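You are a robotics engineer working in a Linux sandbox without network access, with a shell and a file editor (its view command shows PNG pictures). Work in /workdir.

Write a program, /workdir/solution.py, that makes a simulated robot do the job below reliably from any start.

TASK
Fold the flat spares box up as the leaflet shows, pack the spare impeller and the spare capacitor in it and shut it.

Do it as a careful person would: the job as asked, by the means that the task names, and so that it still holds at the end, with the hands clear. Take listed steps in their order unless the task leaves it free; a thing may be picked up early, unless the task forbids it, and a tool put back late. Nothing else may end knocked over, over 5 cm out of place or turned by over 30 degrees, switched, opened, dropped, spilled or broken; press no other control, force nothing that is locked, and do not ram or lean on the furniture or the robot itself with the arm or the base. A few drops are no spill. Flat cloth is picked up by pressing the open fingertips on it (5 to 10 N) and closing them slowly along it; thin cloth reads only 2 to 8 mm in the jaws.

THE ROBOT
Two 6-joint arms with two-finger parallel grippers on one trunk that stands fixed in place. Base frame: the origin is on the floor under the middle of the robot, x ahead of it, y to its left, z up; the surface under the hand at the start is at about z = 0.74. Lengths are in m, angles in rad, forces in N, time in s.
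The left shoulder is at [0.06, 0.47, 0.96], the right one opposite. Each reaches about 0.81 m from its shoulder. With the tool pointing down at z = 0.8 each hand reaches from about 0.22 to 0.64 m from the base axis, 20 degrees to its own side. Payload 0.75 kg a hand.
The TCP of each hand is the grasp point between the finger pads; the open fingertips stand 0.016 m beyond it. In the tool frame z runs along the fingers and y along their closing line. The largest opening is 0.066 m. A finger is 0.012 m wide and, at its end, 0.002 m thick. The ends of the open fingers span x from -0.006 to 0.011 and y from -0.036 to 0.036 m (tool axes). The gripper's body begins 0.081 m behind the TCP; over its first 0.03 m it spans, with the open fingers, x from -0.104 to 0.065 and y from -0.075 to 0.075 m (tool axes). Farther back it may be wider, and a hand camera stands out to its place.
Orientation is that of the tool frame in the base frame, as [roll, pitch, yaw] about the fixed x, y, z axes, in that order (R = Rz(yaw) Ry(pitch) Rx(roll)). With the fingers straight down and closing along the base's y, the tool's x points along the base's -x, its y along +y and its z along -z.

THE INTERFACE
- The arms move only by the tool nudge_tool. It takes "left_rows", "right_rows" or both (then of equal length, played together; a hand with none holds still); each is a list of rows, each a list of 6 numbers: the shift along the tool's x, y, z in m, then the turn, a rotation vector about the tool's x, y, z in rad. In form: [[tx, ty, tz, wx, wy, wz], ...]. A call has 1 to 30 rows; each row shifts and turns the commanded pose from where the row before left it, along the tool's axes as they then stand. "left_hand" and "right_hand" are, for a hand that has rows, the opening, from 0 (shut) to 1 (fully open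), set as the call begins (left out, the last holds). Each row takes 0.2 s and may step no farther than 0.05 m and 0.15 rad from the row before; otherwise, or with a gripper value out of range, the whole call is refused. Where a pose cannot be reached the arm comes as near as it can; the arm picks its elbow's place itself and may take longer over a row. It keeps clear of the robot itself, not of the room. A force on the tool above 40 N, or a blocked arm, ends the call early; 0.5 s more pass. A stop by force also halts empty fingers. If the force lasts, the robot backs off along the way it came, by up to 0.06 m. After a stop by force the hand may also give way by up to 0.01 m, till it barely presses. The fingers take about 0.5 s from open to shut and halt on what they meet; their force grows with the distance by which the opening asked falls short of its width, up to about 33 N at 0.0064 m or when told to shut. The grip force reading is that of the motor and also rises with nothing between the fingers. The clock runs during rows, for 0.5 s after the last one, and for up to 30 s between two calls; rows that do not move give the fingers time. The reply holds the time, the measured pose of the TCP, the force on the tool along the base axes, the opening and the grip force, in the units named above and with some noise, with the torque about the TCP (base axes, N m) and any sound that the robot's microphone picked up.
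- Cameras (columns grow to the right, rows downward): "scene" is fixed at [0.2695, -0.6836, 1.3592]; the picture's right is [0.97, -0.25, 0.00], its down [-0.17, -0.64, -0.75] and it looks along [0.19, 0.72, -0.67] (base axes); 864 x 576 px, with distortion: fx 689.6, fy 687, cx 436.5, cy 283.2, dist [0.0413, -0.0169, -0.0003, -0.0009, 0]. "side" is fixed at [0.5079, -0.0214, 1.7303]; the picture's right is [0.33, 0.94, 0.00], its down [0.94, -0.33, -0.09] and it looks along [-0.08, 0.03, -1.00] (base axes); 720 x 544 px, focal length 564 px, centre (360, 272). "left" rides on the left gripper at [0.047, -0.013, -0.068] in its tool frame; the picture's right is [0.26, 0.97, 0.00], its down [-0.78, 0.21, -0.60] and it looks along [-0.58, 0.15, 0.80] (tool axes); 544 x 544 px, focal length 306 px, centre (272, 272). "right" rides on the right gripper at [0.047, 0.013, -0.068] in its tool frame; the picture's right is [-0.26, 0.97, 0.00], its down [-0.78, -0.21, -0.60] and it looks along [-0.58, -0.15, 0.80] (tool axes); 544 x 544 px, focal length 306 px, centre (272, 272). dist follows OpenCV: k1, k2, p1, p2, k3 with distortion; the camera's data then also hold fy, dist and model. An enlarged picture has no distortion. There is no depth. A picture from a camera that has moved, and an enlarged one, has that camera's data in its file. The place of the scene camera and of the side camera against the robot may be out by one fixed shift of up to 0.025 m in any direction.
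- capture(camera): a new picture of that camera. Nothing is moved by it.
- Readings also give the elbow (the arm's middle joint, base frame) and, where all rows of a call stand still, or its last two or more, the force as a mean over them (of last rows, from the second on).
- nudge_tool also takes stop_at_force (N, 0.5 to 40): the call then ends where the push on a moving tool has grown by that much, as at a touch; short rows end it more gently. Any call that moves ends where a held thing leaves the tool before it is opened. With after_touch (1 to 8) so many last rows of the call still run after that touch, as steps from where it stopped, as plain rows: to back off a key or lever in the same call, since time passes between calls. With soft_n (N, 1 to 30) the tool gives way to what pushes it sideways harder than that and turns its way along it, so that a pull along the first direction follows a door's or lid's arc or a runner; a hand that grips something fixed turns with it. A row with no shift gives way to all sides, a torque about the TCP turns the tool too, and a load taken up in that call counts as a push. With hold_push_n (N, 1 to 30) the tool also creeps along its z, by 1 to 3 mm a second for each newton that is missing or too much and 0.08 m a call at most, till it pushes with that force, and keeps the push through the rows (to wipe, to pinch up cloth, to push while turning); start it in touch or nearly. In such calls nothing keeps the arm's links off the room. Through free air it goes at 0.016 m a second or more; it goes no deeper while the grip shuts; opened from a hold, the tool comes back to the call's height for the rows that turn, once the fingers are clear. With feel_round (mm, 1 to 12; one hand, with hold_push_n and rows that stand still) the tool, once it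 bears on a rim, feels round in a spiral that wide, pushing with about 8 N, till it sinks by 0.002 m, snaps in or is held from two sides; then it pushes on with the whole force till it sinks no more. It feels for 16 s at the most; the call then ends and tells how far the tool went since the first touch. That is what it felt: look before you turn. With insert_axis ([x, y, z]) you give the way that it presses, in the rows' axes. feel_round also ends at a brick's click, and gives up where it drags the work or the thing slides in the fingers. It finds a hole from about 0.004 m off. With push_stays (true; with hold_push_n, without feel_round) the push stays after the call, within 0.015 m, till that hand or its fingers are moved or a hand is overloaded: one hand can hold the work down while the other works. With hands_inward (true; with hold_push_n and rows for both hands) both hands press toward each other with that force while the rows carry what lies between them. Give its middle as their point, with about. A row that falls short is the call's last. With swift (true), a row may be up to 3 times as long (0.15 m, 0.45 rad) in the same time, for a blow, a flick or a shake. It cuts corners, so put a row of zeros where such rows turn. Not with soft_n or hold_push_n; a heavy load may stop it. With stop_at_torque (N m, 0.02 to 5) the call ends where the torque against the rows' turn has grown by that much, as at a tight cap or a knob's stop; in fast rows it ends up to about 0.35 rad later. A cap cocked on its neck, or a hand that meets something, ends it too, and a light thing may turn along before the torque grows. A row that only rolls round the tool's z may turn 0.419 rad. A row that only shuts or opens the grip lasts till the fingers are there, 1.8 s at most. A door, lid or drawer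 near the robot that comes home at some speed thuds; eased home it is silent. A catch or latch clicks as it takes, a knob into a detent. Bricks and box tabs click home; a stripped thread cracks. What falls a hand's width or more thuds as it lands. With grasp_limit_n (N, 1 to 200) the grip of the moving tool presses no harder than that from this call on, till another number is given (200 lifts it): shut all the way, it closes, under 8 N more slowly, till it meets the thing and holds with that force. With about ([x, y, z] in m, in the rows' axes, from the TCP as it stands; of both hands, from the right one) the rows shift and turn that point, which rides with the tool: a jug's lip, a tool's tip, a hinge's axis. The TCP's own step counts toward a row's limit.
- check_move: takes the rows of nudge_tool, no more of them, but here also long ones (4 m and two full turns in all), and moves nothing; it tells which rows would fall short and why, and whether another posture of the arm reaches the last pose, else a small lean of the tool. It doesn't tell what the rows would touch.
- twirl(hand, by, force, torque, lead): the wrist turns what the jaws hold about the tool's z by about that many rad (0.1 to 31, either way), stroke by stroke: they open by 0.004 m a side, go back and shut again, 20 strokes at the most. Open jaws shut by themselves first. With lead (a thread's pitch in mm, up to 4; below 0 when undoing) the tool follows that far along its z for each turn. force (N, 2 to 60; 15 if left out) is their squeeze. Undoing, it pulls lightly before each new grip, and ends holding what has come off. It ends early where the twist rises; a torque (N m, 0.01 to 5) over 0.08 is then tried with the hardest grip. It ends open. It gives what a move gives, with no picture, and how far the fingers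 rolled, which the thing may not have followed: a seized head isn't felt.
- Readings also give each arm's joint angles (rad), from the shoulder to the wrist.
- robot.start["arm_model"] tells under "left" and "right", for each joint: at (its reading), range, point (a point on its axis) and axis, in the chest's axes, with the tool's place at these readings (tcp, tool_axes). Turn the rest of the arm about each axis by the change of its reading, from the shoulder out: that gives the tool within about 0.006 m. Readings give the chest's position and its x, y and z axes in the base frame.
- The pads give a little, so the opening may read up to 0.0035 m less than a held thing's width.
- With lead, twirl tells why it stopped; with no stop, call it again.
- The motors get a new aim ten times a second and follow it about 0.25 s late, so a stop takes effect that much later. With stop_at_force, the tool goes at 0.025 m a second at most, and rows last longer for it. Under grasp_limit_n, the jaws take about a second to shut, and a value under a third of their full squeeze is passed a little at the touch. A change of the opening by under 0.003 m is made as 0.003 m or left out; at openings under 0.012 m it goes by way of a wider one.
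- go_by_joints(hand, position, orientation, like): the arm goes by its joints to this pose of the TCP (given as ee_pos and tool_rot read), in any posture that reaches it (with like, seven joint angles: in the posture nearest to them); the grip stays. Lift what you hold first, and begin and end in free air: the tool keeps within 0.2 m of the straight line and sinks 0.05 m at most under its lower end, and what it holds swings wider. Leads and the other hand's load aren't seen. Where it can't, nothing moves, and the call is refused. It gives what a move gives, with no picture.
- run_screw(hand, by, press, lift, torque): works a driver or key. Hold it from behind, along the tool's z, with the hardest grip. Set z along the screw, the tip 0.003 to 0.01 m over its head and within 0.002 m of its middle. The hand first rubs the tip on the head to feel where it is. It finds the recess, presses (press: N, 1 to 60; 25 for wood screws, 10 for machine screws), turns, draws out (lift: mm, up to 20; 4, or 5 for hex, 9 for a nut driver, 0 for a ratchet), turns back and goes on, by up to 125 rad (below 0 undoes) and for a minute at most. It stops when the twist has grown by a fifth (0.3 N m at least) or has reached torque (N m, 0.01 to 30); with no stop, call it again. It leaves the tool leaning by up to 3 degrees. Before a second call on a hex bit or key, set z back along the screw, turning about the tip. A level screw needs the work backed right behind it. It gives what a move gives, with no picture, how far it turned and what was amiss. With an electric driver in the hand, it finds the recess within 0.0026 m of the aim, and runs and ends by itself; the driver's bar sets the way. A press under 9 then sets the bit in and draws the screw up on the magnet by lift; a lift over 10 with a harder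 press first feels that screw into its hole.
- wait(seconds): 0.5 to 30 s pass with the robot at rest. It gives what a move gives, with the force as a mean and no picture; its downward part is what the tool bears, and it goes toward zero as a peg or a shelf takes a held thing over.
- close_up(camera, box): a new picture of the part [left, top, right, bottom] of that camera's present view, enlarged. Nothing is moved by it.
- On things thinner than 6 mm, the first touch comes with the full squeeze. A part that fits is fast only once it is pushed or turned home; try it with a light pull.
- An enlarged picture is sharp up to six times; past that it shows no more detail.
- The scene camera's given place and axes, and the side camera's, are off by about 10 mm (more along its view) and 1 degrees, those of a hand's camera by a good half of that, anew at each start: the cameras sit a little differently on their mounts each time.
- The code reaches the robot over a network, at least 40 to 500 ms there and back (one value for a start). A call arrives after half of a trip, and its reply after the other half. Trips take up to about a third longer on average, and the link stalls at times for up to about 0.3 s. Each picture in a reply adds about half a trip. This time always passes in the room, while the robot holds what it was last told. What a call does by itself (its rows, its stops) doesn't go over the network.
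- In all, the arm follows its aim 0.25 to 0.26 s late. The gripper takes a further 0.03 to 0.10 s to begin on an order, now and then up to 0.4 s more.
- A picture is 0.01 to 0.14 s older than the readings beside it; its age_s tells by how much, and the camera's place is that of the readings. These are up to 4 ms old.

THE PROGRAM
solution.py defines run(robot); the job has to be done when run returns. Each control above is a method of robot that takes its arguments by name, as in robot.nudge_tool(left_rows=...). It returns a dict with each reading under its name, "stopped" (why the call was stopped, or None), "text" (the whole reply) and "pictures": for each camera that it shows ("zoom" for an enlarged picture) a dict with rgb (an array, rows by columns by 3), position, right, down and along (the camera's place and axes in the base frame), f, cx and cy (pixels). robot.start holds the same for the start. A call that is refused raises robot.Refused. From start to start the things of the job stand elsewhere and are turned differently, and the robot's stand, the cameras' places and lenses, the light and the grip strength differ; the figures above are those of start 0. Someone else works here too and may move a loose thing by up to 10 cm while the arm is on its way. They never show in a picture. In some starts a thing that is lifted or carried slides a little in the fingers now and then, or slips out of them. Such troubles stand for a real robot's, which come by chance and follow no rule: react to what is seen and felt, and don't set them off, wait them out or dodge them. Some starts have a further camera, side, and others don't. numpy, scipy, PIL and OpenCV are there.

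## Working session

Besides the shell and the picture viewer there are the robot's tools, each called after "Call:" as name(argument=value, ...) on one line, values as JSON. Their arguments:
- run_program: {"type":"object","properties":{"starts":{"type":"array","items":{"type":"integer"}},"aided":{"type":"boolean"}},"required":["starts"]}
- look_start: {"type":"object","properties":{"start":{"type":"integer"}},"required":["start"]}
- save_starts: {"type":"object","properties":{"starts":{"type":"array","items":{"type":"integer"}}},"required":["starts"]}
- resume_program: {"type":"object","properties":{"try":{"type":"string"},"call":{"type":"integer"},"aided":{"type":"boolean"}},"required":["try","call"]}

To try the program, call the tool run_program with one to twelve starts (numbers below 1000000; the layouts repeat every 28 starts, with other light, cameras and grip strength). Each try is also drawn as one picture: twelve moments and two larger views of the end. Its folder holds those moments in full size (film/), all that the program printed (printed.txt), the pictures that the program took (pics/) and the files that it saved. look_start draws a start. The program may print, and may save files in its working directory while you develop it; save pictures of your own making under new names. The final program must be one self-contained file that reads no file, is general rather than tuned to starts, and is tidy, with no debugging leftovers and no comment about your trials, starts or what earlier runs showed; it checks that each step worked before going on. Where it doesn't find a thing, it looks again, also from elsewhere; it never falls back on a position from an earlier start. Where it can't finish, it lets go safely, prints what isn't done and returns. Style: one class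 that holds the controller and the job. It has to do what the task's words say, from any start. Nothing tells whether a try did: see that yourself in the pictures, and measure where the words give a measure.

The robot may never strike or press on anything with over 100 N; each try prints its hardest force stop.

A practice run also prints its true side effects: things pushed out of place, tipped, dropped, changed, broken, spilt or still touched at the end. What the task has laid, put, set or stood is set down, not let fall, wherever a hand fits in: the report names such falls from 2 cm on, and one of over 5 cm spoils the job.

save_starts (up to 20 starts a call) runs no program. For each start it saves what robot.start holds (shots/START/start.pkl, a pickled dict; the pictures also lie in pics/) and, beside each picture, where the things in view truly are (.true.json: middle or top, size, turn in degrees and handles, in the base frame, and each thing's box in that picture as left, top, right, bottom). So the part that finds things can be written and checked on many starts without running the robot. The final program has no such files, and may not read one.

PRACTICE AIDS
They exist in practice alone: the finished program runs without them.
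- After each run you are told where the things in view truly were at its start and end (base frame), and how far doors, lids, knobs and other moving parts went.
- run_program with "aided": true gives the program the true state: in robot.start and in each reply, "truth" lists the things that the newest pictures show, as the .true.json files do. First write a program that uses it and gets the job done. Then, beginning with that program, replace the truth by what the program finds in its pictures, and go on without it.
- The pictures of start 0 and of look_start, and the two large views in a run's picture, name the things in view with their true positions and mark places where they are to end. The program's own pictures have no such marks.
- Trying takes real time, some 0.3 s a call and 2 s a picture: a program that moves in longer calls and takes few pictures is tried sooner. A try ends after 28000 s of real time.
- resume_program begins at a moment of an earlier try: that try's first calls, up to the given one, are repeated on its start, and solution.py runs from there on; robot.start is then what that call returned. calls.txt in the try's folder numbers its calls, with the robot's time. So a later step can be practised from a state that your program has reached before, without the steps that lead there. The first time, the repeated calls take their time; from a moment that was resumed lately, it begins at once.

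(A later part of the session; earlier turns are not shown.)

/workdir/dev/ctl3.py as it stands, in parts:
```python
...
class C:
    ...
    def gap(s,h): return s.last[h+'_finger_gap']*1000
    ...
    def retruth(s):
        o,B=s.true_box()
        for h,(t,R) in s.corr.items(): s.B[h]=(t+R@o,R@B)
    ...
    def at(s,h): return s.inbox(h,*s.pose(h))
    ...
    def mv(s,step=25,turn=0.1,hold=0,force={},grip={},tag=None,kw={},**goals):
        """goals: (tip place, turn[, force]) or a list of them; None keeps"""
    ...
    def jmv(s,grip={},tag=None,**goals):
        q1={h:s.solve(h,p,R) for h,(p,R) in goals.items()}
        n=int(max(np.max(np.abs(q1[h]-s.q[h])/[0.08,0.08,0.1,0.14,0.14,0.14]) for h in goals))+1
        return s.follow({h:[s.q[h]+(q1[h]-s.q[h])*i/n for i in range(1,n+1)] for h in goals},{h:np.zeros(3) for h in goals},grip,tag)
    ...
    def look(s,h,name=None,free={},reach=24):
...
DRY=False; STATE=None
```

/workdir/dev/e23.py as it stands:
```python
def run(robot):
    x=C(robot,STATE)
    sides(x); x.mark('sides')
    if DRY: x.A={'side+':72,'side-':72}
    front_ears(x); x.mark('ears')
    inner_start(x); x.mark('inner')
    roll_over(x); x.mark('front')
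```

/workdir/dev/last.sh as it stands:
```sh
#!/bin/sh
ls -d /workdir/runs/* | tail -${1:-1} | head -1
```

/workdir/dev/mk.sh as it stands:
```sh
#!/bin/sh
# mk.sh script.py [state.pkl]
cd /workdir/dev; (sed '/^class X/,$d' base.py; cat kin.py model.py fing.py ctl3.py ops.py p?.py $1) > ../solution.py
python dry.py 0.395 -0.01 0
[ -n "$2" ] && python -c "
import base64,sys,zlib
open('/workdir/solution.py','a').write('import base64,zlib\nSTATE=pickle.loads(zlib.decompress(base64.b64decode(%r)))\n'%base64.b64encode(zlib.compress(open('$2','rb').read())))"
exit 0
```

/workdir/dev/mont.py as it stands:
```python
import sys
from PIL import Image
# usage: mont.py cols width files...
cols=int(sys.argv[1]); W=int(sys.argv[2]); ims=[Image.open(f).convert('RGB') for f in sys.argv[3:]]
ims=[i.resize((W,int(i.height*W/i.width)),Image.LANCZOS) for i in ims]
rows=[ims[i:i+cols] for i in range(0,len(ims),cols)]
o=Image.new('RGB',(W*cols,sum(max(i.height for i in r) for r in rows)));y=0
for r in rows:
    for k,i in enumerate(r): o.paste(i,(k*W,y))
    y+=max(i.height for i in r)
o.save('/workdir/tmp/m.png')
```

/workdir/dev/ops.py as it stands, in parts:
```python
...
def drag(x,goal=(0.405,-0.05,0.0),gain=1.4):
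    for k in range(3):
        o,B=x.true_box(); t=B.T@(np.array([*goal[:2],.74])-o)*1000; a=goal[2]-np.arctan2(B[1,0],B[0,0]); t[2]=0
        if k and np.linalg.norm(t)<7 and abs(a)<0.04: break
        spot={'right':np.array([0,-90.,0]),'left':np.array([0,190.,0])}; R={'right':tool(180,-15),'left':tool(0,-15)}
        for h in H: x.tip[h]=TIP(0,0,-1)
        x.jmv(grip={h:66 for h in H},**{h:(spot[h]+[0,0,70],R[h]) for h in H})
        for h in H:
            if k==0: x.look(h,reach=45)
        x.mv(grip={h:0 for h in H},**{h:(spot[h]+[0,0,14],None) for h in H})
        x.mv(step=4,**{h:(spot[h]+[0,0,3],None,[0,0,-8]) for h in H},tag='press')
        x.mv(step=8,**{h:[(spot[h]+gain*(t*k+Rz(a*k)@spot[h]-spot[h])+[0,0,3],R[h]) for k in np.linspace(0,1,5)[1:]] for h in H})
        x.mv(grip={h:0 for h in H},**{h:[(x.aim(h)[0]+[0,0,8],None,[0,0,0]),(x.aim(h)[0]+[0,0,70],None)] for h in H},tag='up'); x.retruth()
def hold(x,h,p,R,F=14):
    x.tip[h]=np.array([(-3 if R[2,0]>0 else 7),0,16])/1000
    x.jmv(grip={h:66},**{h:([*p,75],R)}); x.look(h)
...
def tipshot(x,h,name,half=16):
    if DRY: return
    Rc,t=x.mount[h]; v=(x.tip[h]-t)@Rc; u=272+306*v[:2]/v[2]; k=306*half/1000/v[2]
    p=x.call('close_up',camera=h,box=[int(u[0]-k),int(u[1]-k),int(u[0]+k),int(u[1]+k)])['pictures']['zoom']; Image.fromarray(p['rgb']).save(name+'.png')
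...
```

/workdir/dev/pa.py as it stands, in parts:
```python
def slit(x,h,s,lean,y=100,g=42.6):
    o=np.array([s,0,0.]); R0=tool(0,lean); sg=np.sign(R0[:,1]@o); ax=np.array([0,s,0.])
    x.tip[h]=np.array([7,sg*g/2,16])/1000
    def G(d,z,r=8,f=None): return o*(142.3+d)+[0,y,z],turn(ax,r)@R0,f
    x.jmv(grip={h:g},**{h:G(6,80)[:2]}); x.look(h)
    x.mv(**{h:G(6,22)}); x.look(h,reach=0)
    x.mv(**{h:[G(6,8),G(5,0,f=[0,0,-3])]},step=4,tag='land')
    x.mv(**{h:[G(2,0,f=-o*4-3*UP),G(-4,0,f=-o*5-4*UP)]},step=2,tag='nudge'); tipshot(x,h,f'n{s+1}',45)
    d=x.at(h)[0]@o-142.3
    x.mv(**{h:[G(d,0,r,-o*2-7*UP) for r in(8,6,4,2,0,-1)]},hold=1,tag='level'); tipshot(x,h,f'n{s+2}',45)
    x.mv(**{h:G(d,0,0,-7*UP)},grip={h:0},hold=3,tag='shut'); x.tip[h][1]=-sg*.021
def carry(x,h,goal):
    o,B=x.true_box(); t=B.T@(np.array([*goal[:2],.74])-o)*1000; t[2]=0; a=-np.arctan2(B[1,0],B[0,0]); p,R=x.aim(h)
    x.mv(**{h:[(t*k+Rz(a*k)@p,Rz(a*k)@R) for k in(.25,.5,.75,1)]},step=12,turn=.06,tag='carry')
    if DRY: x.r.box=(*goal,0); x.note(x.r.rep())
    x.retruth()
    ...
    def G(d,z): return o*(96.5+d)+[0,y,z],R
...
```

```bash
cd /workdir; d=$(dev/last.sh); cat $d/log.txt; python dev/mont.py 4 330 $d/n[0-3].png
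```

```text
  look l 17 92 0.72 [-5 -6  2] [ 0  0 -1]
  look l 19 84 0.81 [ 2 -1 -1] [0 0 0]
land l 149,102,1 e 1,2,1 F -16,10,13 g 41.6/0 |  @[397, -9, 742] -2 0
nudge l 138,101,2 e 0,1,2 F 18,-6,-1 g 42.7/1 |  @[394, -10, 741] -1 0
level l 137,99,2 e -1,-1,2 F 12,-5,3 g 42.5/0 |  @[393, -10, 742] -1 0
shut l 138,99,1 e -1,-1,1 F -16,8,13 g 40.0/33 |  @[393, -11, 742] -1 0
roll l 93,100,6 e -1,0,-1 F 2,-1,2 g 40.0/33 | side+=50 rear+=-1 @[398, -14, 742] 2 0
carry l 113,99,7 e -2,-1,0 F -7,4,6 g 40.0/33 |  @[413, -14, 743] 0 1
open l 96,101,75 e -1,0,-2 F 6,-5,-6 g 52.1/0 | side+=23 rear+=1 @[412, -11, 742] 1 0
  look l 30 120 0.86 [-2  8 -3] [-1  0  1]
  look l 32 115 0.91 [0 1 1] [0 0 0]
land l -149,99,2 e -2,-1,2 F -7,11,15 g 42.7/1 |  
nudge l -147,99,2 e -9,-1,2 F -20,15,20 g 44.0/6 |  
level l -147,98,5 e 1,-2,5 F -9,10,17 g 41.4/0 |  @[413, -11, 741] 1 0
shut l -141,99,4 e 6,-1,4 F 9,-7,3 g 0.0/17 |  @[402, -9, 741] 1 0
roll l -103,100,5 e 1,0,-2 F -11,8,4 g 0.0/17 |  @[399, -9, 742] 1 0
carry l -118,82,5 e -2,1,-2 F -10,9,4 g 0.0/17 |  
open l -98,79,76 e 0,1,-1 F 10,-10,-4 g 51.9/0 |  @[406, -4, 742] 3 0
  look r 45 69 0.86 [ 2  1 -1] [0 0 0]
  look l 49 82 0.92 [-3 -1 -1] [ 0  1 -1]
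up l -97,55,29 e -1,0,-1 F -6,8,1 g 66.0/0 |  @[407, -2, 741] 3 0
over l -63,53,22 e 1,-2,0 F -6,7,4 g 66.0/0 |  
off l -114,57,83 e -2,2,-2 F 1,-1,-5 g 66.0/0 |  
  look l 55 72 0.8 [ -1 -11   3] [-1  0  0]
up l 105,60,35 e 9,5,5 F 15,-8,-1 g 66.0/0 | side+=75 @[405, 0, 741] 5 0
over l 69,56,26 e 5,1,4 F 5,0,8 g 66.0/0 | side+=135 rear+=-0 
off l 111,55,85 e -1,0,0 F -1,1,-5 g 66.0/0 | side+=68 
MARK sides 60
  look l 62 134 0.8 [8 6 3] [0 0 0]
hold l -2,169,4 e -2,-1,1 F -3,3,15 g 65.8/0 |  @[405, -1, 742] 4 0
  look r 67 43 0.9 [0 8 2] [0 1 0]
pinch r -96,-109,36 e 0,0,1 F -5,-7,2 g 0.0/23 |  
twist r -85,-40,34 e -1,0,-1 F 8,11,-4 g 0.0/22 |  
free r -61,-73,91 e -1,-1,1 F -1,0,-5 g 26.0/0 |  
  look r 74 104 0.76 [ -2 -16  -2] [ 0 -1 -1]
pinch r 97,-107,33 e 0,2,-2 F 20,13,0 g 1.8/33 | side+=90 
```

```bash
cd /workdir/dev; python - <<'E'
s=open('pa.py').read()
a=s.index("    x.jmv(grip={h:g}"); b=s.index("def carry")
s=s[:a]+'''    for k in range(3):
        x.tip[h]=np.array([7,sg*g/2,16])/1000
        x.jmv(grip={h:g},**{h:G(6,80)[:2]}); x.look(h)
        x.mv(**{h:G(6,22)}); x.look(h,reach=0)
        x.mv(**{h:[G(6,8),G(6,0,f=[0,0,-2])]},step=4,tag='land'); z=x.at(h)[0][2]
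        x.mv(**{h:[G(5,z+.4,f=[0,0,0]),G(-3,z+.4),G(-5,z-.5)]},step=2,tag='nudge'); tipshot(x,h,f'n{s+1}',45)
        d=x.at(h)[0]@o-142.3
        x.mv(**{h:[G(d-1,z,8,-o*2-3*UP)]+[G(d-2,z,r,-o*2-7*UP) for r in(6,4,2,0,-1)]},hold=1,tag='level'); tipshot(x,h,f'n{s+2}',45)
        x.mv(**{h:G(d-1,z,0,-7*UP)},grip={h:0},hold=3,tag='shut')
        if DRY or 37<x.gap(h)<43: break
        x.mv(**{h:[G(d,z+6,0,[0,0,0]),G(d,50,0)]}); x.retruth()
    else: raise SystemExit('slit')
    x.tip[h][1]=-sg*.021
'''+s[b:]
open('pa.py','w').write(s)
E
./mk.sh e23.py ../runs/033_start5/state_placed.pkl
```

```text
MARK sides 35
MARK ears 51
MARK inner 67
MARK front 73
time 159
```

Call:
resume_program(try="033_start5", call=15, aided=true)

```text
start 5: the program ran to its end; ended at 184 s after 100 calls; force stops 0; side effects: sp box is still touched; picture: runs/036_start5/film.png
truly, at the start (base frame, m): flat spares box middle [0.387, -0.017, 0.741], turned -14.0 degrees; spare impeller middle [0.534, -0.287, 0.752], turned -124.0 degrees; flat spares box inside top [0.387, -0.015, 0.743], turned -14.0 degrees; spare capacitor middle [0.41, 0.456, 0.752], turned 113.0 degrees; flat spares box inner wall middle [0.349, -0.166, 0.741], turned to 0.0 degrees (shut 90.0, open 0.0); flat spares box wall top middle [0.355, -0.14, 0.741], turned to -0.0 degrees (shut 90.0, open 0.0); flat spares box front wall middle [0.362, -0.114, 0.741], turned to -0.0 degrees (shut 90.0, open 0.0); flat spares box right front ear middle [0.478, -0.146, 0.741], turned to -0.0 degrees (shut 90.0, open 0.0); flat spares box left front ear middle [0.245, -0.087, 0.741], turned to -0.0 degrees (shut 90.0, open 0.0); flat spares box right side middle [0.503, -0.047, 0.741], turned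 to 0.0 degrees (shut 90.0, open 0.0); flat spares box left lid wing middle [0.329, 0.202, 0.741], turned to 0.0 degrees (shut 90.0, open 0.0); flat spares box left back ear middle [0.295, 0.109, 0.741], turned to 0.0 degrees (shut 90.0, open 0.0); flat spares box lid middle [0.435, 0.172, 0.741], turned to 0.0 degrees (shut 90.0, open 0.0); flat spares box left side middle [0.27, 0.012, 0.741], turned to 0.0 degrees (shut 90.0, open 0.0); flat spares box back wall middle [0.411, 0.08, 0.741], turned to -0.0 degrees (shut 90.0, open 0.0); flat spares box lid flap middle [0.457, 0.26, 0.741], turned to 0.0 degrees (shut 90.0, open 0.0)
truly, at the end (base frame, m): flat spares box middle [0.398, -0.012, 0.741], turned 5.0 degrees; spare impeller middle [0.534, -0.287, 0.752], turned -124.0 degrees; flat spares box inside top [0.398, -0.01, 0.743], turned 5.0 degrees; spare capacitor middle [0.41, 0.456, 0.752], turned 113.0 degrees; flat spares box back wall middle [0.39, 0.088, 0.741], turned to 0.1 degrees (shut 90.0, open 0.0); flat spares box inner wall middle [0.406, -0.12, 0.807], turned to 41.8 degrees (shut 90.0, open 0.0); flat spares box wall top middle [0.406, -0.12, 0.781], turned to 1.1 degrees (shut 90.0, open 0.0); flat spares box front wall middle [0.405, -0.103, 0.76], turned to 51.3 degrees (shut 90.0, open 0.0); flat spares box right front ear middle [0.483, -0.083, 0.774], turned to 80.5 degrees (shut 90.0, open 0.0); flat spares box right back ear middle [0.495, 0.096, 0.763], turned to -0.1 degrees (shut 90.0, open 0.0); flat spares box left back ear middle [0.285, 0.079, 0.763], turned to -0.7 degrees (shut 90.0, open 0.0); flat spares box right side middle [0.503, -0.004, 0.763], turned to 67.6 degrees (shut 90.0, open 0.0); flat spares box left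 front ear middle [0.327, -0.095, 0.774], turned to 82.1 degrees (shut 90.0, open 0.0); flat spares box left side middle [0.293, -0.02, 0.764], turned to 69.7 degrees (shut 90.0, open 0.0); flat spares box lid middle [0.382, 0.183, 0.742], turned to -0.1 degrees (shut 90.0, open 0.0); flat spares box right lid wing middle [0.492, 0.194, 0.742], turned to 0.6 degrees (shut 90.0, open 0.0)
truly, parts that move: flat spares box inner wall turns from 90 (shut) to 0 (open) degrees: 0 at the start, 0 to 80.1 on the way, 41.8 at the end; flat spares box wall top turns from 90 (shut) to 0 (open) degrees: -0 at the start, -0 to 14.1 on the way, 1.1 at the end; flat spares box front wall turns from 90 (shut) to 0 (open) degrees: -0 at the start, -1 to 97 on the way, 51.3 at the end; flat spares box right front ear turns from 90 (shut) to 0 (open) degrees: -0 at the start, -0.2 to 153.2 on the way, 80.5 at the end; flat spares box left front ear turns from 90 (shut) to 0 (open) degrees: -0 at the start, -4.2 to 158.7 on the way, 82.1 at the end; flat spares box right side turns from 90 (shut) to 0 (open) degrees: 0 at the start, -1.3 to 134.1 on the way, 67.6 at the end; flat spares box left lid wing turns from 90 (shut) to 0 (open) degrees: 0 at the start, 0 to 0.7 on the way, 0.7 at the end; flat spares box left back ear turns from 90 (shut) to 0 (open) degrees: 0 at the start, -4.2 to 3.1 on the way, -0.7 at the end
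```

```bash
cd /workdir; d=$(dev/last.sh); cat $d/log.txt; python dev/mont.py 3 450 $d/behind.png $d/s[1-5].png
```

```text
  look l 17 91 0.73 [-4 -6  2] [ 0  0 -1]
  look l 19 83 0.78 [ 1 -1 -1] [0 0 0]
land l 148,102,1 e 0,2,1 F -19,12,10 g 41.4/0 |  @[397, -9, 742] -2 0
nudge l 138,100,2 e 1,0,1 F 18,-8,-4 g 42.5/0 |  @[394, -10, 741] -1 0
level l 134,99,2 e -1,-1,1 F 12,-6,2 g 42.5/0 |  @[391, -10, 741] -1 0
shut l 136,99,1 e -1,-1,0 F -15,7,12 g 40.3/33 | side+=-1 @[392, -10, 742] -1 0
roll l 91,100,7 e -1,0,-1 F 2,0,3 g 40.0/32 | side+=50 rear+=-1 @[397, -14, 742] 3 1
carry l 113,97,7 e -2,-2,0 F -7,5,5 g 40.0/33 |  @[413, -14, 743] 0 1
open l 96,99,76 e -1,0,-1 F 6,-5,-6 g 52.1/0 | side+=23 rear+=1 @[411, -11, 742] 0 0
  look l 30 131 0.89 [ 0  9 -3] [-1 -1  0]
  look l 32 112 0.93 [-1  2  4] [1 0 0]
land l -150,100,4 e -2,0,4 F -6,7,19 g 42.5/1 |  
nudge l -140,99,4 e -3,-1,1 F -8,9,8 g 42.5/1 |  @[413, -11, 742] 0 0
level l -138,100,5 e -1,0,1 F -9,9,13 g 41.6/0 |  @[414, -11, 742] 0 0
shut l -138,100,4 e 1,0,0 F 7,-7,-1 g 40.3/33 |  @[415, -10, 742] 0 0
roll l -91,99,8 e 0,-1,-1 F -11,9,5 g 40.3/33 | rear-=2 side-=51 @[417, -12, 742] 0 0
carry l -123,82,8 e 1,0,-2 F 10,-9,-5 g 40.3/33 |  @[389, -24, 742] 2 0
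open l -94,101,78 e -1,2,-1 F 4,-4,-5 g 52.4/0 | rear-=1 side-=23 @[390, -25, 741] 2 0
  look r 45 66 0.77 [-2  4 -1] [-1 -1  1]
  look l 49 79 0.92 [-5  0  1] [0 1 0]
up l -104,52,30 e -8,-3,0 F -10,9,4 g 66.0/0 | side-=74 @[396, -24, 741] 1 0
over l -72,52,23 e -9,-3,1 F -15,13,10 g 66.0/0 | ear-=-4 rear-=-4 side-=137 @[397, -25, 741] 1 0
off l -114,57,83 e -2,2,-2 F 5,-5,-4 g 66.0/0 | ear-=-1 rear-=-1 side-=70 @[398, -24, 741] 0 0
  look l 55 72 0.8 [ -1 -13   0] [-1  0  0]
up l 104,60,34 e 8,5,4 F 16,-9,-2 g 66.0/0 | side+=73 @[395, -22, 741] 2 0
over l 68,57,27 e 5,2,5 F 5,0,7 g 66.0/0 | side+=134 
off l 111,56,87 e -1,1,2 F -2,0,-6 g 66.0/0 | side+=67 rear+=-0 
MARK sides 60
  look l 62 135 0.83 [6 5 0] [0 0 1]
hold l -3,170,4 e -3,0,1 F -6,6,15 g 65.8/0 |  @[394, -24, 742] 2 0
  look r 67 38 0.93 [1 4 4] [ 2  0 -1]
pinch r -97,-109,35 e 0,1,0 F -7,-7,2 g 1.8/34 | ear-=1 side-=91 @[392, -25, 742] 1 0
twist r -85,-38,35 e 0,1,0 F 6,8,-4 g 1.8/32 | ear-=159 @[393, -26, 742] 1 0
free r -61,-73,91 e -1,-1,1 F 1,-1,-6 g 25.7/0 | ear-=82 side-=70 @[393, -26, 741] 1 0
  look r 74 103 0.75 [ -1 -13  -9] [-1  1 -1]
pinch r 97,-109,30 e 0,0,-5 F 16,11,0 g 1.8/33 | side+=90 lid=2 back=-2 @[392, -26, 743] 1 0
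twist r 84,-46,29 e -1,-7,-6 F -17,-19,1 g 2.4/33 | ear+=153 side+=86 @[393, -25, 743] 1 0
free r 60,-72,90 e 0,0,0 F -1,-1,-5 g 26.0/0 | ear+=80 side+=66 lid=1 back=-1 @[393, -26, 742] 1 0
MARK ears 80
  look l 82 70 0.91 [-6  7 -1] [ 0  0 -1]
  look r 83 114 1.0 [-12   4  -4] [0 0 1]
pinch l -100,48,28 e 1,-2,0 F -2,3,5 g 1.8/33 | side-=79 @[396, -25, 742] 2 0
lift l -101,52,74 e 0,2,-2 F 0,1,-6 g 1.8/33 | side-=68 @[391, -22, 767] 2 12
lift r 1,-205,30 e 1,-1,-1 F -7,-1,5 g 59.8/0 |  
bite r 4,-157,31 e 4,1,0 F -6,-2,7 g 5.9/33 | inner=15 top=12 lid=-0 side-=70 @[390, -20, 768] 2 11
down l -104,53,28 e -3,3,0 F -2,3,8 g 2.0/33 | inner=22 top=14 front=2 side-=80 @[392, -19, 742] 3 0
down r 6,-151,25 e 6,-4,0 F -6,-10,7 g 2.0/33 |  
  look l 95 26 0.51 [0 0 0] [ 0  0 -1]
hold l 1,65,2 e 1,1,-1 F -4,6,12 g 65.3/0 | side-=70 @[391, -13, 741] 3 0
raise r -3,-70,78 e -3,1,1 F -13,-14,5 g 2.0/33 | inner=18 top=8 front=82 ear+=86 ear-=86 @[397, -11, 741] 5 0
curl r -2,-96,56 e -2,5,0 F -12,-14,3 g 2.0/33 | inner=73 top=13 front=39 ear+=80 ear-=82 @[397, -12, 741] 4 0
back r 0,-116,62 e 0,-1,1 F 9,7,0 g 2.0/34 | inner=49 top=3 front=37 
free r 0,-115,101 e 0,1,-1 F -1,-1,-5 g 41.8/0 | inner=39 top=1 
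MARK inner 102
  look r 104 26 0.62 [0 0 0] [0 0 0]
up90 r 0,-58,76 e 0,-2,-1 F -10,-7,2 g 41.6/0 | inner=50 top=4 front=82 ear+=87 ear-=86 side+=65 side-=68 
flat r 0,-39,62 e 0,5,6 F -9,-5,7 g 42.2/1 | inner=62 top=6 front=93 ear+=109 ear-=106 side+=68 side-=71 
down r -1,-32,53 e -1,12,29 F -20,-17,26 g 40.7/0 | top=12 front=97 ear+=118 ear-=114 side+=72 side-=74 @[398, -12, 741] 4 0
squeeze r -1,-52,56 e -1,21,32 F 3,13,16 g 0.0/19 | inner=80 top=9 front=78 ear+=97 ear-=92 
free r 0,-73,92 e 0,0,2 F -1,-1,-5 g 40.0/0 | inner=42 top=1 front=52 ear+=81 ear-=82 side+=68 side-=70 @[398, -12, 741] 5 0
MARK front 115
```

View /workdir/tmp/m.png

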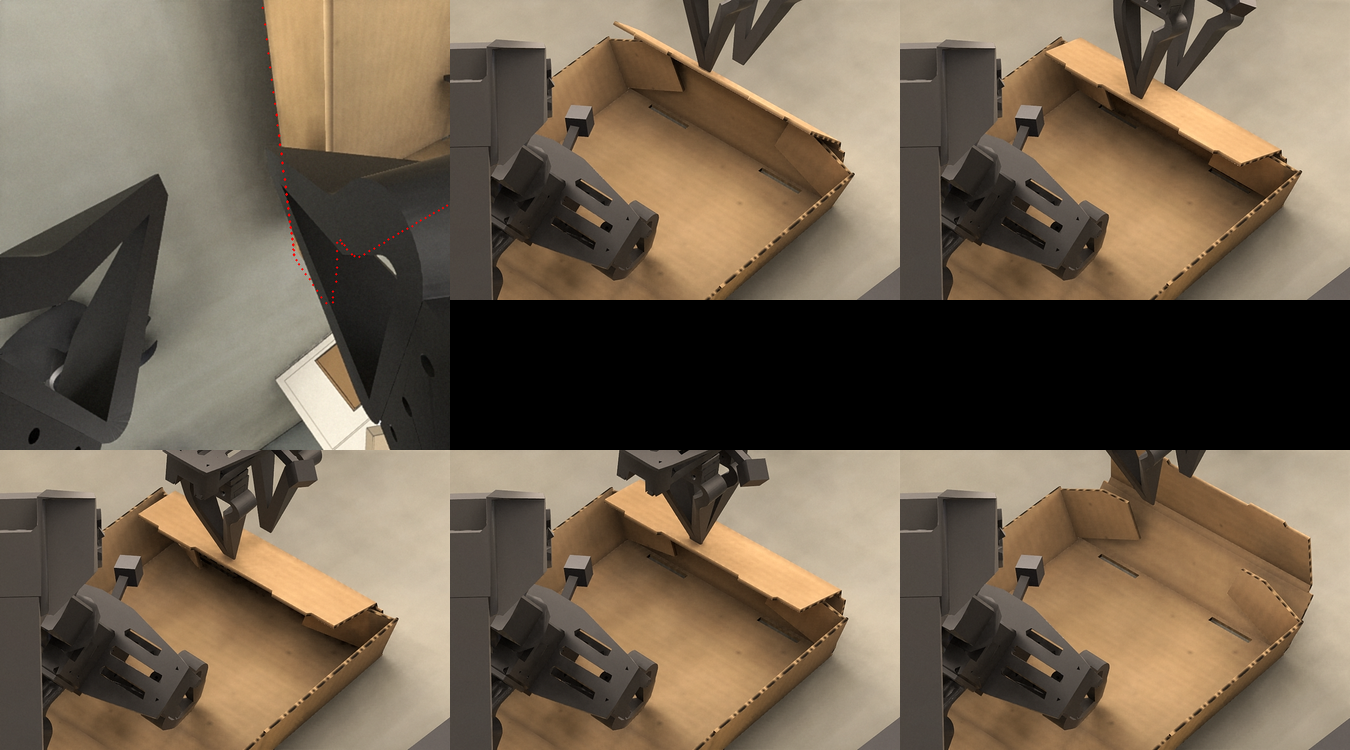

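```bash
cd /workdir; ls; ls dev; wc -l dev/*.py; cat dev/mk.sh; cat dev/model.py
```

```text
dev
pics
runs
shots
solution.py
start0
tmp
base.py
ctl2.py
ctl3.py
dry.py
e16.py
e17.py
e18.py
e19.py
e20.py
e21.py
e22.py
e23.py
fing.py
id2.py
jd2.py
kin.py
last.sh
lib.py
mk.sh
model.py
mont.py
off.py
old
ops.py
pa.py
pb.py
sk.py
t1.py
tv.py
vis.py
   96 dev/base.py
  113 dev/ctl2.py
  184 dev/ctl3.py
   24 dev/dry.py
   23 dev/e16.py
   18 dev/e17.py
   18 dev/e18.py
   21 dev/e19.py
   22 dev/e20.py
    4 dev/e21.py
    6 dev/e22.py
    7 dev/e23.py
   33 dev/fing.py
   14 dev/id2.py
   11 dev/jd2.py
   26 dev/kin.py
    2 dev/lib.py
  125 dev/model.py
   11 dev/mont.py
    9 dev/off.py
   36 dev/ops.py
   41 dev/pa.py
   47 dev/pb.py
   16 dev/sk.py
    9 dev/t1.py
   13 dev/tv.py
   73 dev/vis.py
 1002 total
#!/bin/sh
# mk.sh script.py [state.pkl]
cd /workdir/dev; (sed '/^class X/,$d' base.py; cat kin.py model.py fing.py ctl3.py ops.py p?.py $1) > ../solution.py
python dry.py 0.395 -0.01 0
[ -n "$2" ] && python -c "
import base64,sys,zlib
open('/workdir/solution.py','a').write('import base64,zlib\nSTATE=pickle.loads(zlib.decompress(base64.b64decode(%r)))\n'%base64.b64encode(zlib.compress(open('$2','rb').read())))"
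exit 0
import cv2
CARD=2.9
def _panels():
    """name: (parent, point on the crease, flat direction away from it, outline), mm in the box frame"""
    def both(half): return half+[(-a,b) for a,b in half[::-1]]
    P={'base':(None,None,None,both([(96.5,-76.7),(96.5,76.5)])),
       'front':('base',(0,-76.7),(0,-1),both([(98,-123.7),(98,-76.7)])),
       'top':('front',(0,-123.7),(0,-1),both([(94,-130.4),(94,-123.7)])),
       'inner':('top',(0,-130.4),(0,-1),both([(90.8,-175.6),(94,-130.4)])),
       'back':('base',(0,76.5),(0,1),both([(96.7,76.5),(96.7,123.4)])),
       'lid':('back',(0,123.4),(0,1),both([(92.8,123.4),(92.8,266.5)])),
       'flap':('lid',(0,266.5),(0,1),both([(87.2,266.5),(76.2,305)]))}
    for s,k in ((1,'+'),(-1,'-')):
        def side(pts): return [(s*a,b) for a,b in pts][::s]
        P['side'+k]=('base',(96.5*s,0),(s,0),side([(96.5,-73.3),(144,-73.3),(144,73.3),(96.5,73.3)]))
        P['ear'+k]=('side'+k,(0,-73.3),(0,-1),side([(100.4,-132.8),(132.5,-132.8),(142.3,-113.6),(142.3,-73.3),(100.4,-73.3)]))
        P['rear'+k]=('side'+k,(0,73.3),(0,1),side([(100.4,73.3),(142.3,73.3),(142.3,109),(132.3,127.8),(100.4,127.8)]))
        P['wing'+k]=('lid',(92.1*s,0),(s,0),side([(92.8,130.5),(98,132),(109,141.5),(121,155.5),(131.4,172),(131.4,244),(92.8,259.5)]))
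        P['tab'+k]=('inner',None,None,side([(38,-178.5),(69.5,-178.5),(70.6,-175.6),(37,-175.6)]))
    return P
PANELS=_panels()
TRUE={'front wall':'front','wall top':'top','inner wall':'inner','back wall':'back','lid':'lid','lid flap':'flap'}
for _w,_k in (('right','+'),('left','-')): TRUE.update({_w+' side':'side'+_k,_w+' front ear':'ear'+_k,_w+' back ear':'rear'+_k,_w+' lid wing':'wing'+_k})
def place_panels(A):
    """name: (R,t) taking flat coordinates to the box frame at crease angles A (degrees)"""
    T={}
    for n,(par,p,o,_) in PANELS.items():
        R,t=T[par] if par else (np.eye(3),np.zeros(3))
        if p is not None and A.get(n,0):
            c=np.array([*p,CARD/2]); Q=rv(np.array([o[1],-o[0],0])*np.radians(A[n])); R,t=R@Q,t+R@(c-Q@c)
        T[n]=R,t
    return T
def _samples():
    out=[]
    for i,(n,(_,_,_,poly)) in enumerate(PANELS.items()):
        loops=[np.array(poly,float)]
        for L in loops:
            for a,b in zip(L,np.roll(L,-1,0)):
                d=np.linalg.norm(b-a); m=int(d/5)
                for k in range(m):
                    for z in (0,CARD): out.append((i,*(a+(b-a)*(k+.5)/m),z,*((b-a)/d),0))
    S=np.array(out); return S[:,0].astype(int),S[:,1:4],S[:,4:7]
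SI,SP,ST=_samples()
SLOTS=[np.array([(s*35.3,-72.6),(s*72.5,-72.6),(s*72.5,-67.7),(s*35.3,-67.7)]) for s in (1,-1)]
def edges(A):
    T=place_panels(A); R=np.array([r for r,_ in T.values()])[SI]; t=np.array([t for _,t in T.values()])[SI]
    return np.einsum('nij,nj->ni',R,SP)+t,np.einsum('nij,nj->ni',R,ST)
def prisms(A):
    T=place_panels(A)
    return {n:np.array([(a,b,z) for z in (0,CARD) for a,b in PANELS[n][3]])@T[n][0].T+T[n][1] for n in PANELS}
def camR(c):
    R=np.column_stack([c['right'],c['down'],c['along']]); u,_,v=np.linalg.svd(R); return u@v
def proj(c,Pc):
    z=np.maximum(Pc[...,2],1e-3); a,b=Pc[...,0]/z,Pc[...,1]/z
    if 'dist' in c:
        k1,k2,p1,p2,k3=c['dist']; r=np.minimum(a*a+b*b,1.5); g=1+k1*r+k2*r*r+k3*r**3
        a,b=a*g+2*p1*a*b+p2*(r+2*a*a),b*g+p1*(r+2*b*b)+2*p2*a*b
    return np.stack([c['cx']-.5+c['f']*a,c['cy']-.5+c.get('fy',c['f'])*b],-1)
def samp(img,uv):
    sh=uv.shape[:-1]; m=uv.reshape(-1,2).astype('f4'); n=len(m); w=1024; m=np.vstack([m,np.zeros((-n%w,2),'f4')]).reshape(-1,w,2)
    o=cv2.remap(img,m[...,0],m[...,1],cv2.INTER_LINEAR,borderMode=cv2.BORDER_CONSTANT,borderValue=0)
    return o.reshape(-1,*img.shape[2:])[:n].reshape(sh+img.shape[2:])
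def hull_px(c,V,near=15.):
    """picture outline of the convex body with camera-frame corners V"""
    a,b=V[V[:,2]>=near],V[V[:,2]<near]
    if len(a)==0: return None
    if len(b):
        k=(a[:,None,2]-near)/(a[:,None,2]-b[None,:,2]); a=np.vstack([a,(a[:,None]+(b[None]-a[:,None])*k[...,None]).reshape(-1,3)])
    return cv2.convexHull(np.round(np.clip(proj(c,a),-1e5,1e5)*16).astype('i4'))
def silhouette(c,R,t,A):
    m=np.zeros(c['rgb'].shape[:2],'u1')
    for V in prisms(A).values():
        hp=hull_px(c,V@R.T+t)
        if hp is not None: cv2.fillConvexPoly(m,hp,1,shift=4)
    return m.astype('f4')
def rim(c,R,t,A):
    """the edge samples that lie on the outline: index, picture place, outward normal"""
    P,T=edges(A); Pc=P@R.T+t; uv=proj(c,Pc); n=proj(c,Pc+T@R.T*0.1)-uv; L=np.linalg.norm(n,axis=1); n=np.c_[-n[:,1],n[:,0]]/(L[:,None]+1e-12)
    m=silhouette(c,R,t,A); a,b=samp(m,uv+1.3*n),samp(m,uv-1.3*n); n*=np.sign(b-a)[:,None]
    hh,ww=m.shape; ok=(np.abs(a-b)>0.55)&(Pc[:,2]>25)&(uv.min(1)>3)&(uv[:,0]<ww-4)&(uv[:,1]<hh-4)&(L*Pc[:,2]/c['f']>0.03)
    out=((uv[::2]-uv[1::2])*(n[::2]+n[1::2])).sum(1)>0; both=ok[::2]&ok[1::2]; ok[::2]&=~both|out; ok[1::2]&=~both|~out
    ok&=samp(m,uv+4*n)<0.5
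    i=np.flatnonzero(ok); return i,uv[i],n[i]
def cardness(rgb):
    f=cv2.GaussianBlur(rgb.astype('f4'),(0,0),0.7); s=f.sum(2)+30; ch=(f[...,0]-f[...,2])/s; lum=s/3
    hi=np.percentile(ch,95); card=ch>0.8*hi
    known=((lum>0.45*np.median(lum[card]))|(ch>0.6*hi)).astype('f4')
    valid=cv2.erode(cv2.morphologyEx(known,cv2.MORPH_CLOSE,np.ones((13,13),'u1')),np.ones((5,5),'u1'),borderValue=0)
    return ch/np.median(ch[card]),valid
def track(c,R,t,A,free={},reach=30,sig=(0.05,15.)):
    """fit the box (R,t: box frame to camera frame, mm) and the crease angles named in free (name: spread) to a picture"""
    red,valid=cardness(c['rgb']); A0=dict(A); A=dict(A); R0,t0=R.copy(),t.copy(); names=list(free)
    if reach:
        i,uv,n=rim(c,R,t,A); i,n=i[::2],n[::2]; P=edges(A)[0][i]; best=(-1e9,); soft=cv2.GaussianBlur(np.clip(red,0,1),(0,0),2)
        if len(i)<8: return R,t,A,dict(n=0,share=0)
        g=np.arange(-reach,reach+1,3.); d=np.stack(np.meshgrid(g,g,[0.]),-1).reshape(-1,1,3); mid=P.mean(0)*[1,1,0]
        for a in np.radians(np.arange(-reach/5,reach/5+.1,1.5)):
            U=proj(c,((P-mid)@Rz(a).T+mid+d)@R.T+t); ui,uo=U-6*n,U+6*n
            sc=((samp(soft,ui)-samp(soft,uo))*samp(valid,ui)*samp(valid,uo)).sum(1)*(1-0.15*(d[:,0]**2).sum(1)/reach**2); k=np.argmax(sc)
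            if sc[k]>best[0]: best=(sc[k],a,d[k,0])
        R,t=R@Rz(best[1]),t+R@(best[2]+mid-Rz(best[1])@mid)
    W=np.diag(np.r_[np.repeat(sig,3),[free[k] for k in names]]**-2.)
    for rng in (14,10,7,5,3,2):
        i,uv,n=rim(c,R,t,A)
        if len(i)<12: return R,t,A,dict(n=0,share=0)
        k=np.arange(-rng-1,rng+1.1,0.5); S=uv[:,None]+k[None,:,None]*n[:,None]
        v=samp(red,S); g=v[:,:-4]-v[:,4:]; kk=k[2:-2]; ok=samp(valid,S).min(1)>0.5
        j=np.argmax(g*np.exp(-0.3*(kk/rng)**2),1); gm=g[np.arange(len(j)),j]
        w=np.clip(g-0.6*gm[:,None],0,None)*(np.abs(kk-kk[j][:,None])<2); off=(w*kk).sum(1)/(w.sum(1)+1e-9)
        seen=ok.sum(); ok&=gm>0.13
        if ok.sum()<12: return R,t,A,dict(n=0,share=0)
        tgt,n,i=(uv+off[:,None]*n)[ok],n[ok],i[ok]
        for it in range(2):
            P=edges(A)[0][i]
            def res(P,e=np.zeros(6)): return ((proj(c,(P@R.T+t)@rv(e[:3]).T+e[3:])-tgt)*n).sum(1)
            r=res(P); J=np.stack([(res(P,e)-r)/1e-4 for e in np.eye(6)*1e-4]+[(res(edges({**A,m:A.get(m,0)+0.01})[0][i])-r)/0.01 for m in names],1)
            w=1/(1+(r/(0.25*rng))**2)/(0.5*rng)**2; dR=R@R0.T; pr=np.r_[logR(dR),t-dR@t0,[A.get(m,0)-A0.get(m,0) for m in names]]
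            Hs=J.T@(J*w[:,None])+W; d=-np.linalg.solve(Hs,J.T@(w*r)+W@pr); R,t=rv(d[:3])@R,rv(d[:3])@t+d[3:6]
            for m,e in zip(names,d[6:]): A[m]=A.get(m,0)+e
    good=np.abs(r)<1.3; sd=np.sqrt(np.diag(np.linalg.inv(Hs)))
    return R,t,A,dict(n=int(good.sum()),share=round(float(good.sum()/seen),2),sd=dict(zip(names,np.round(sd[6:],1))))
def overlay(c,R,t,A):
    im=np.ascontiguousarray(c['rgb']).copy()
    for u in rim(c,R,t,A)[1]: cv2.circle(im,(int(round(u[0])),int(round(u[1]))),1,(255,0,0),-1)
    return im
```

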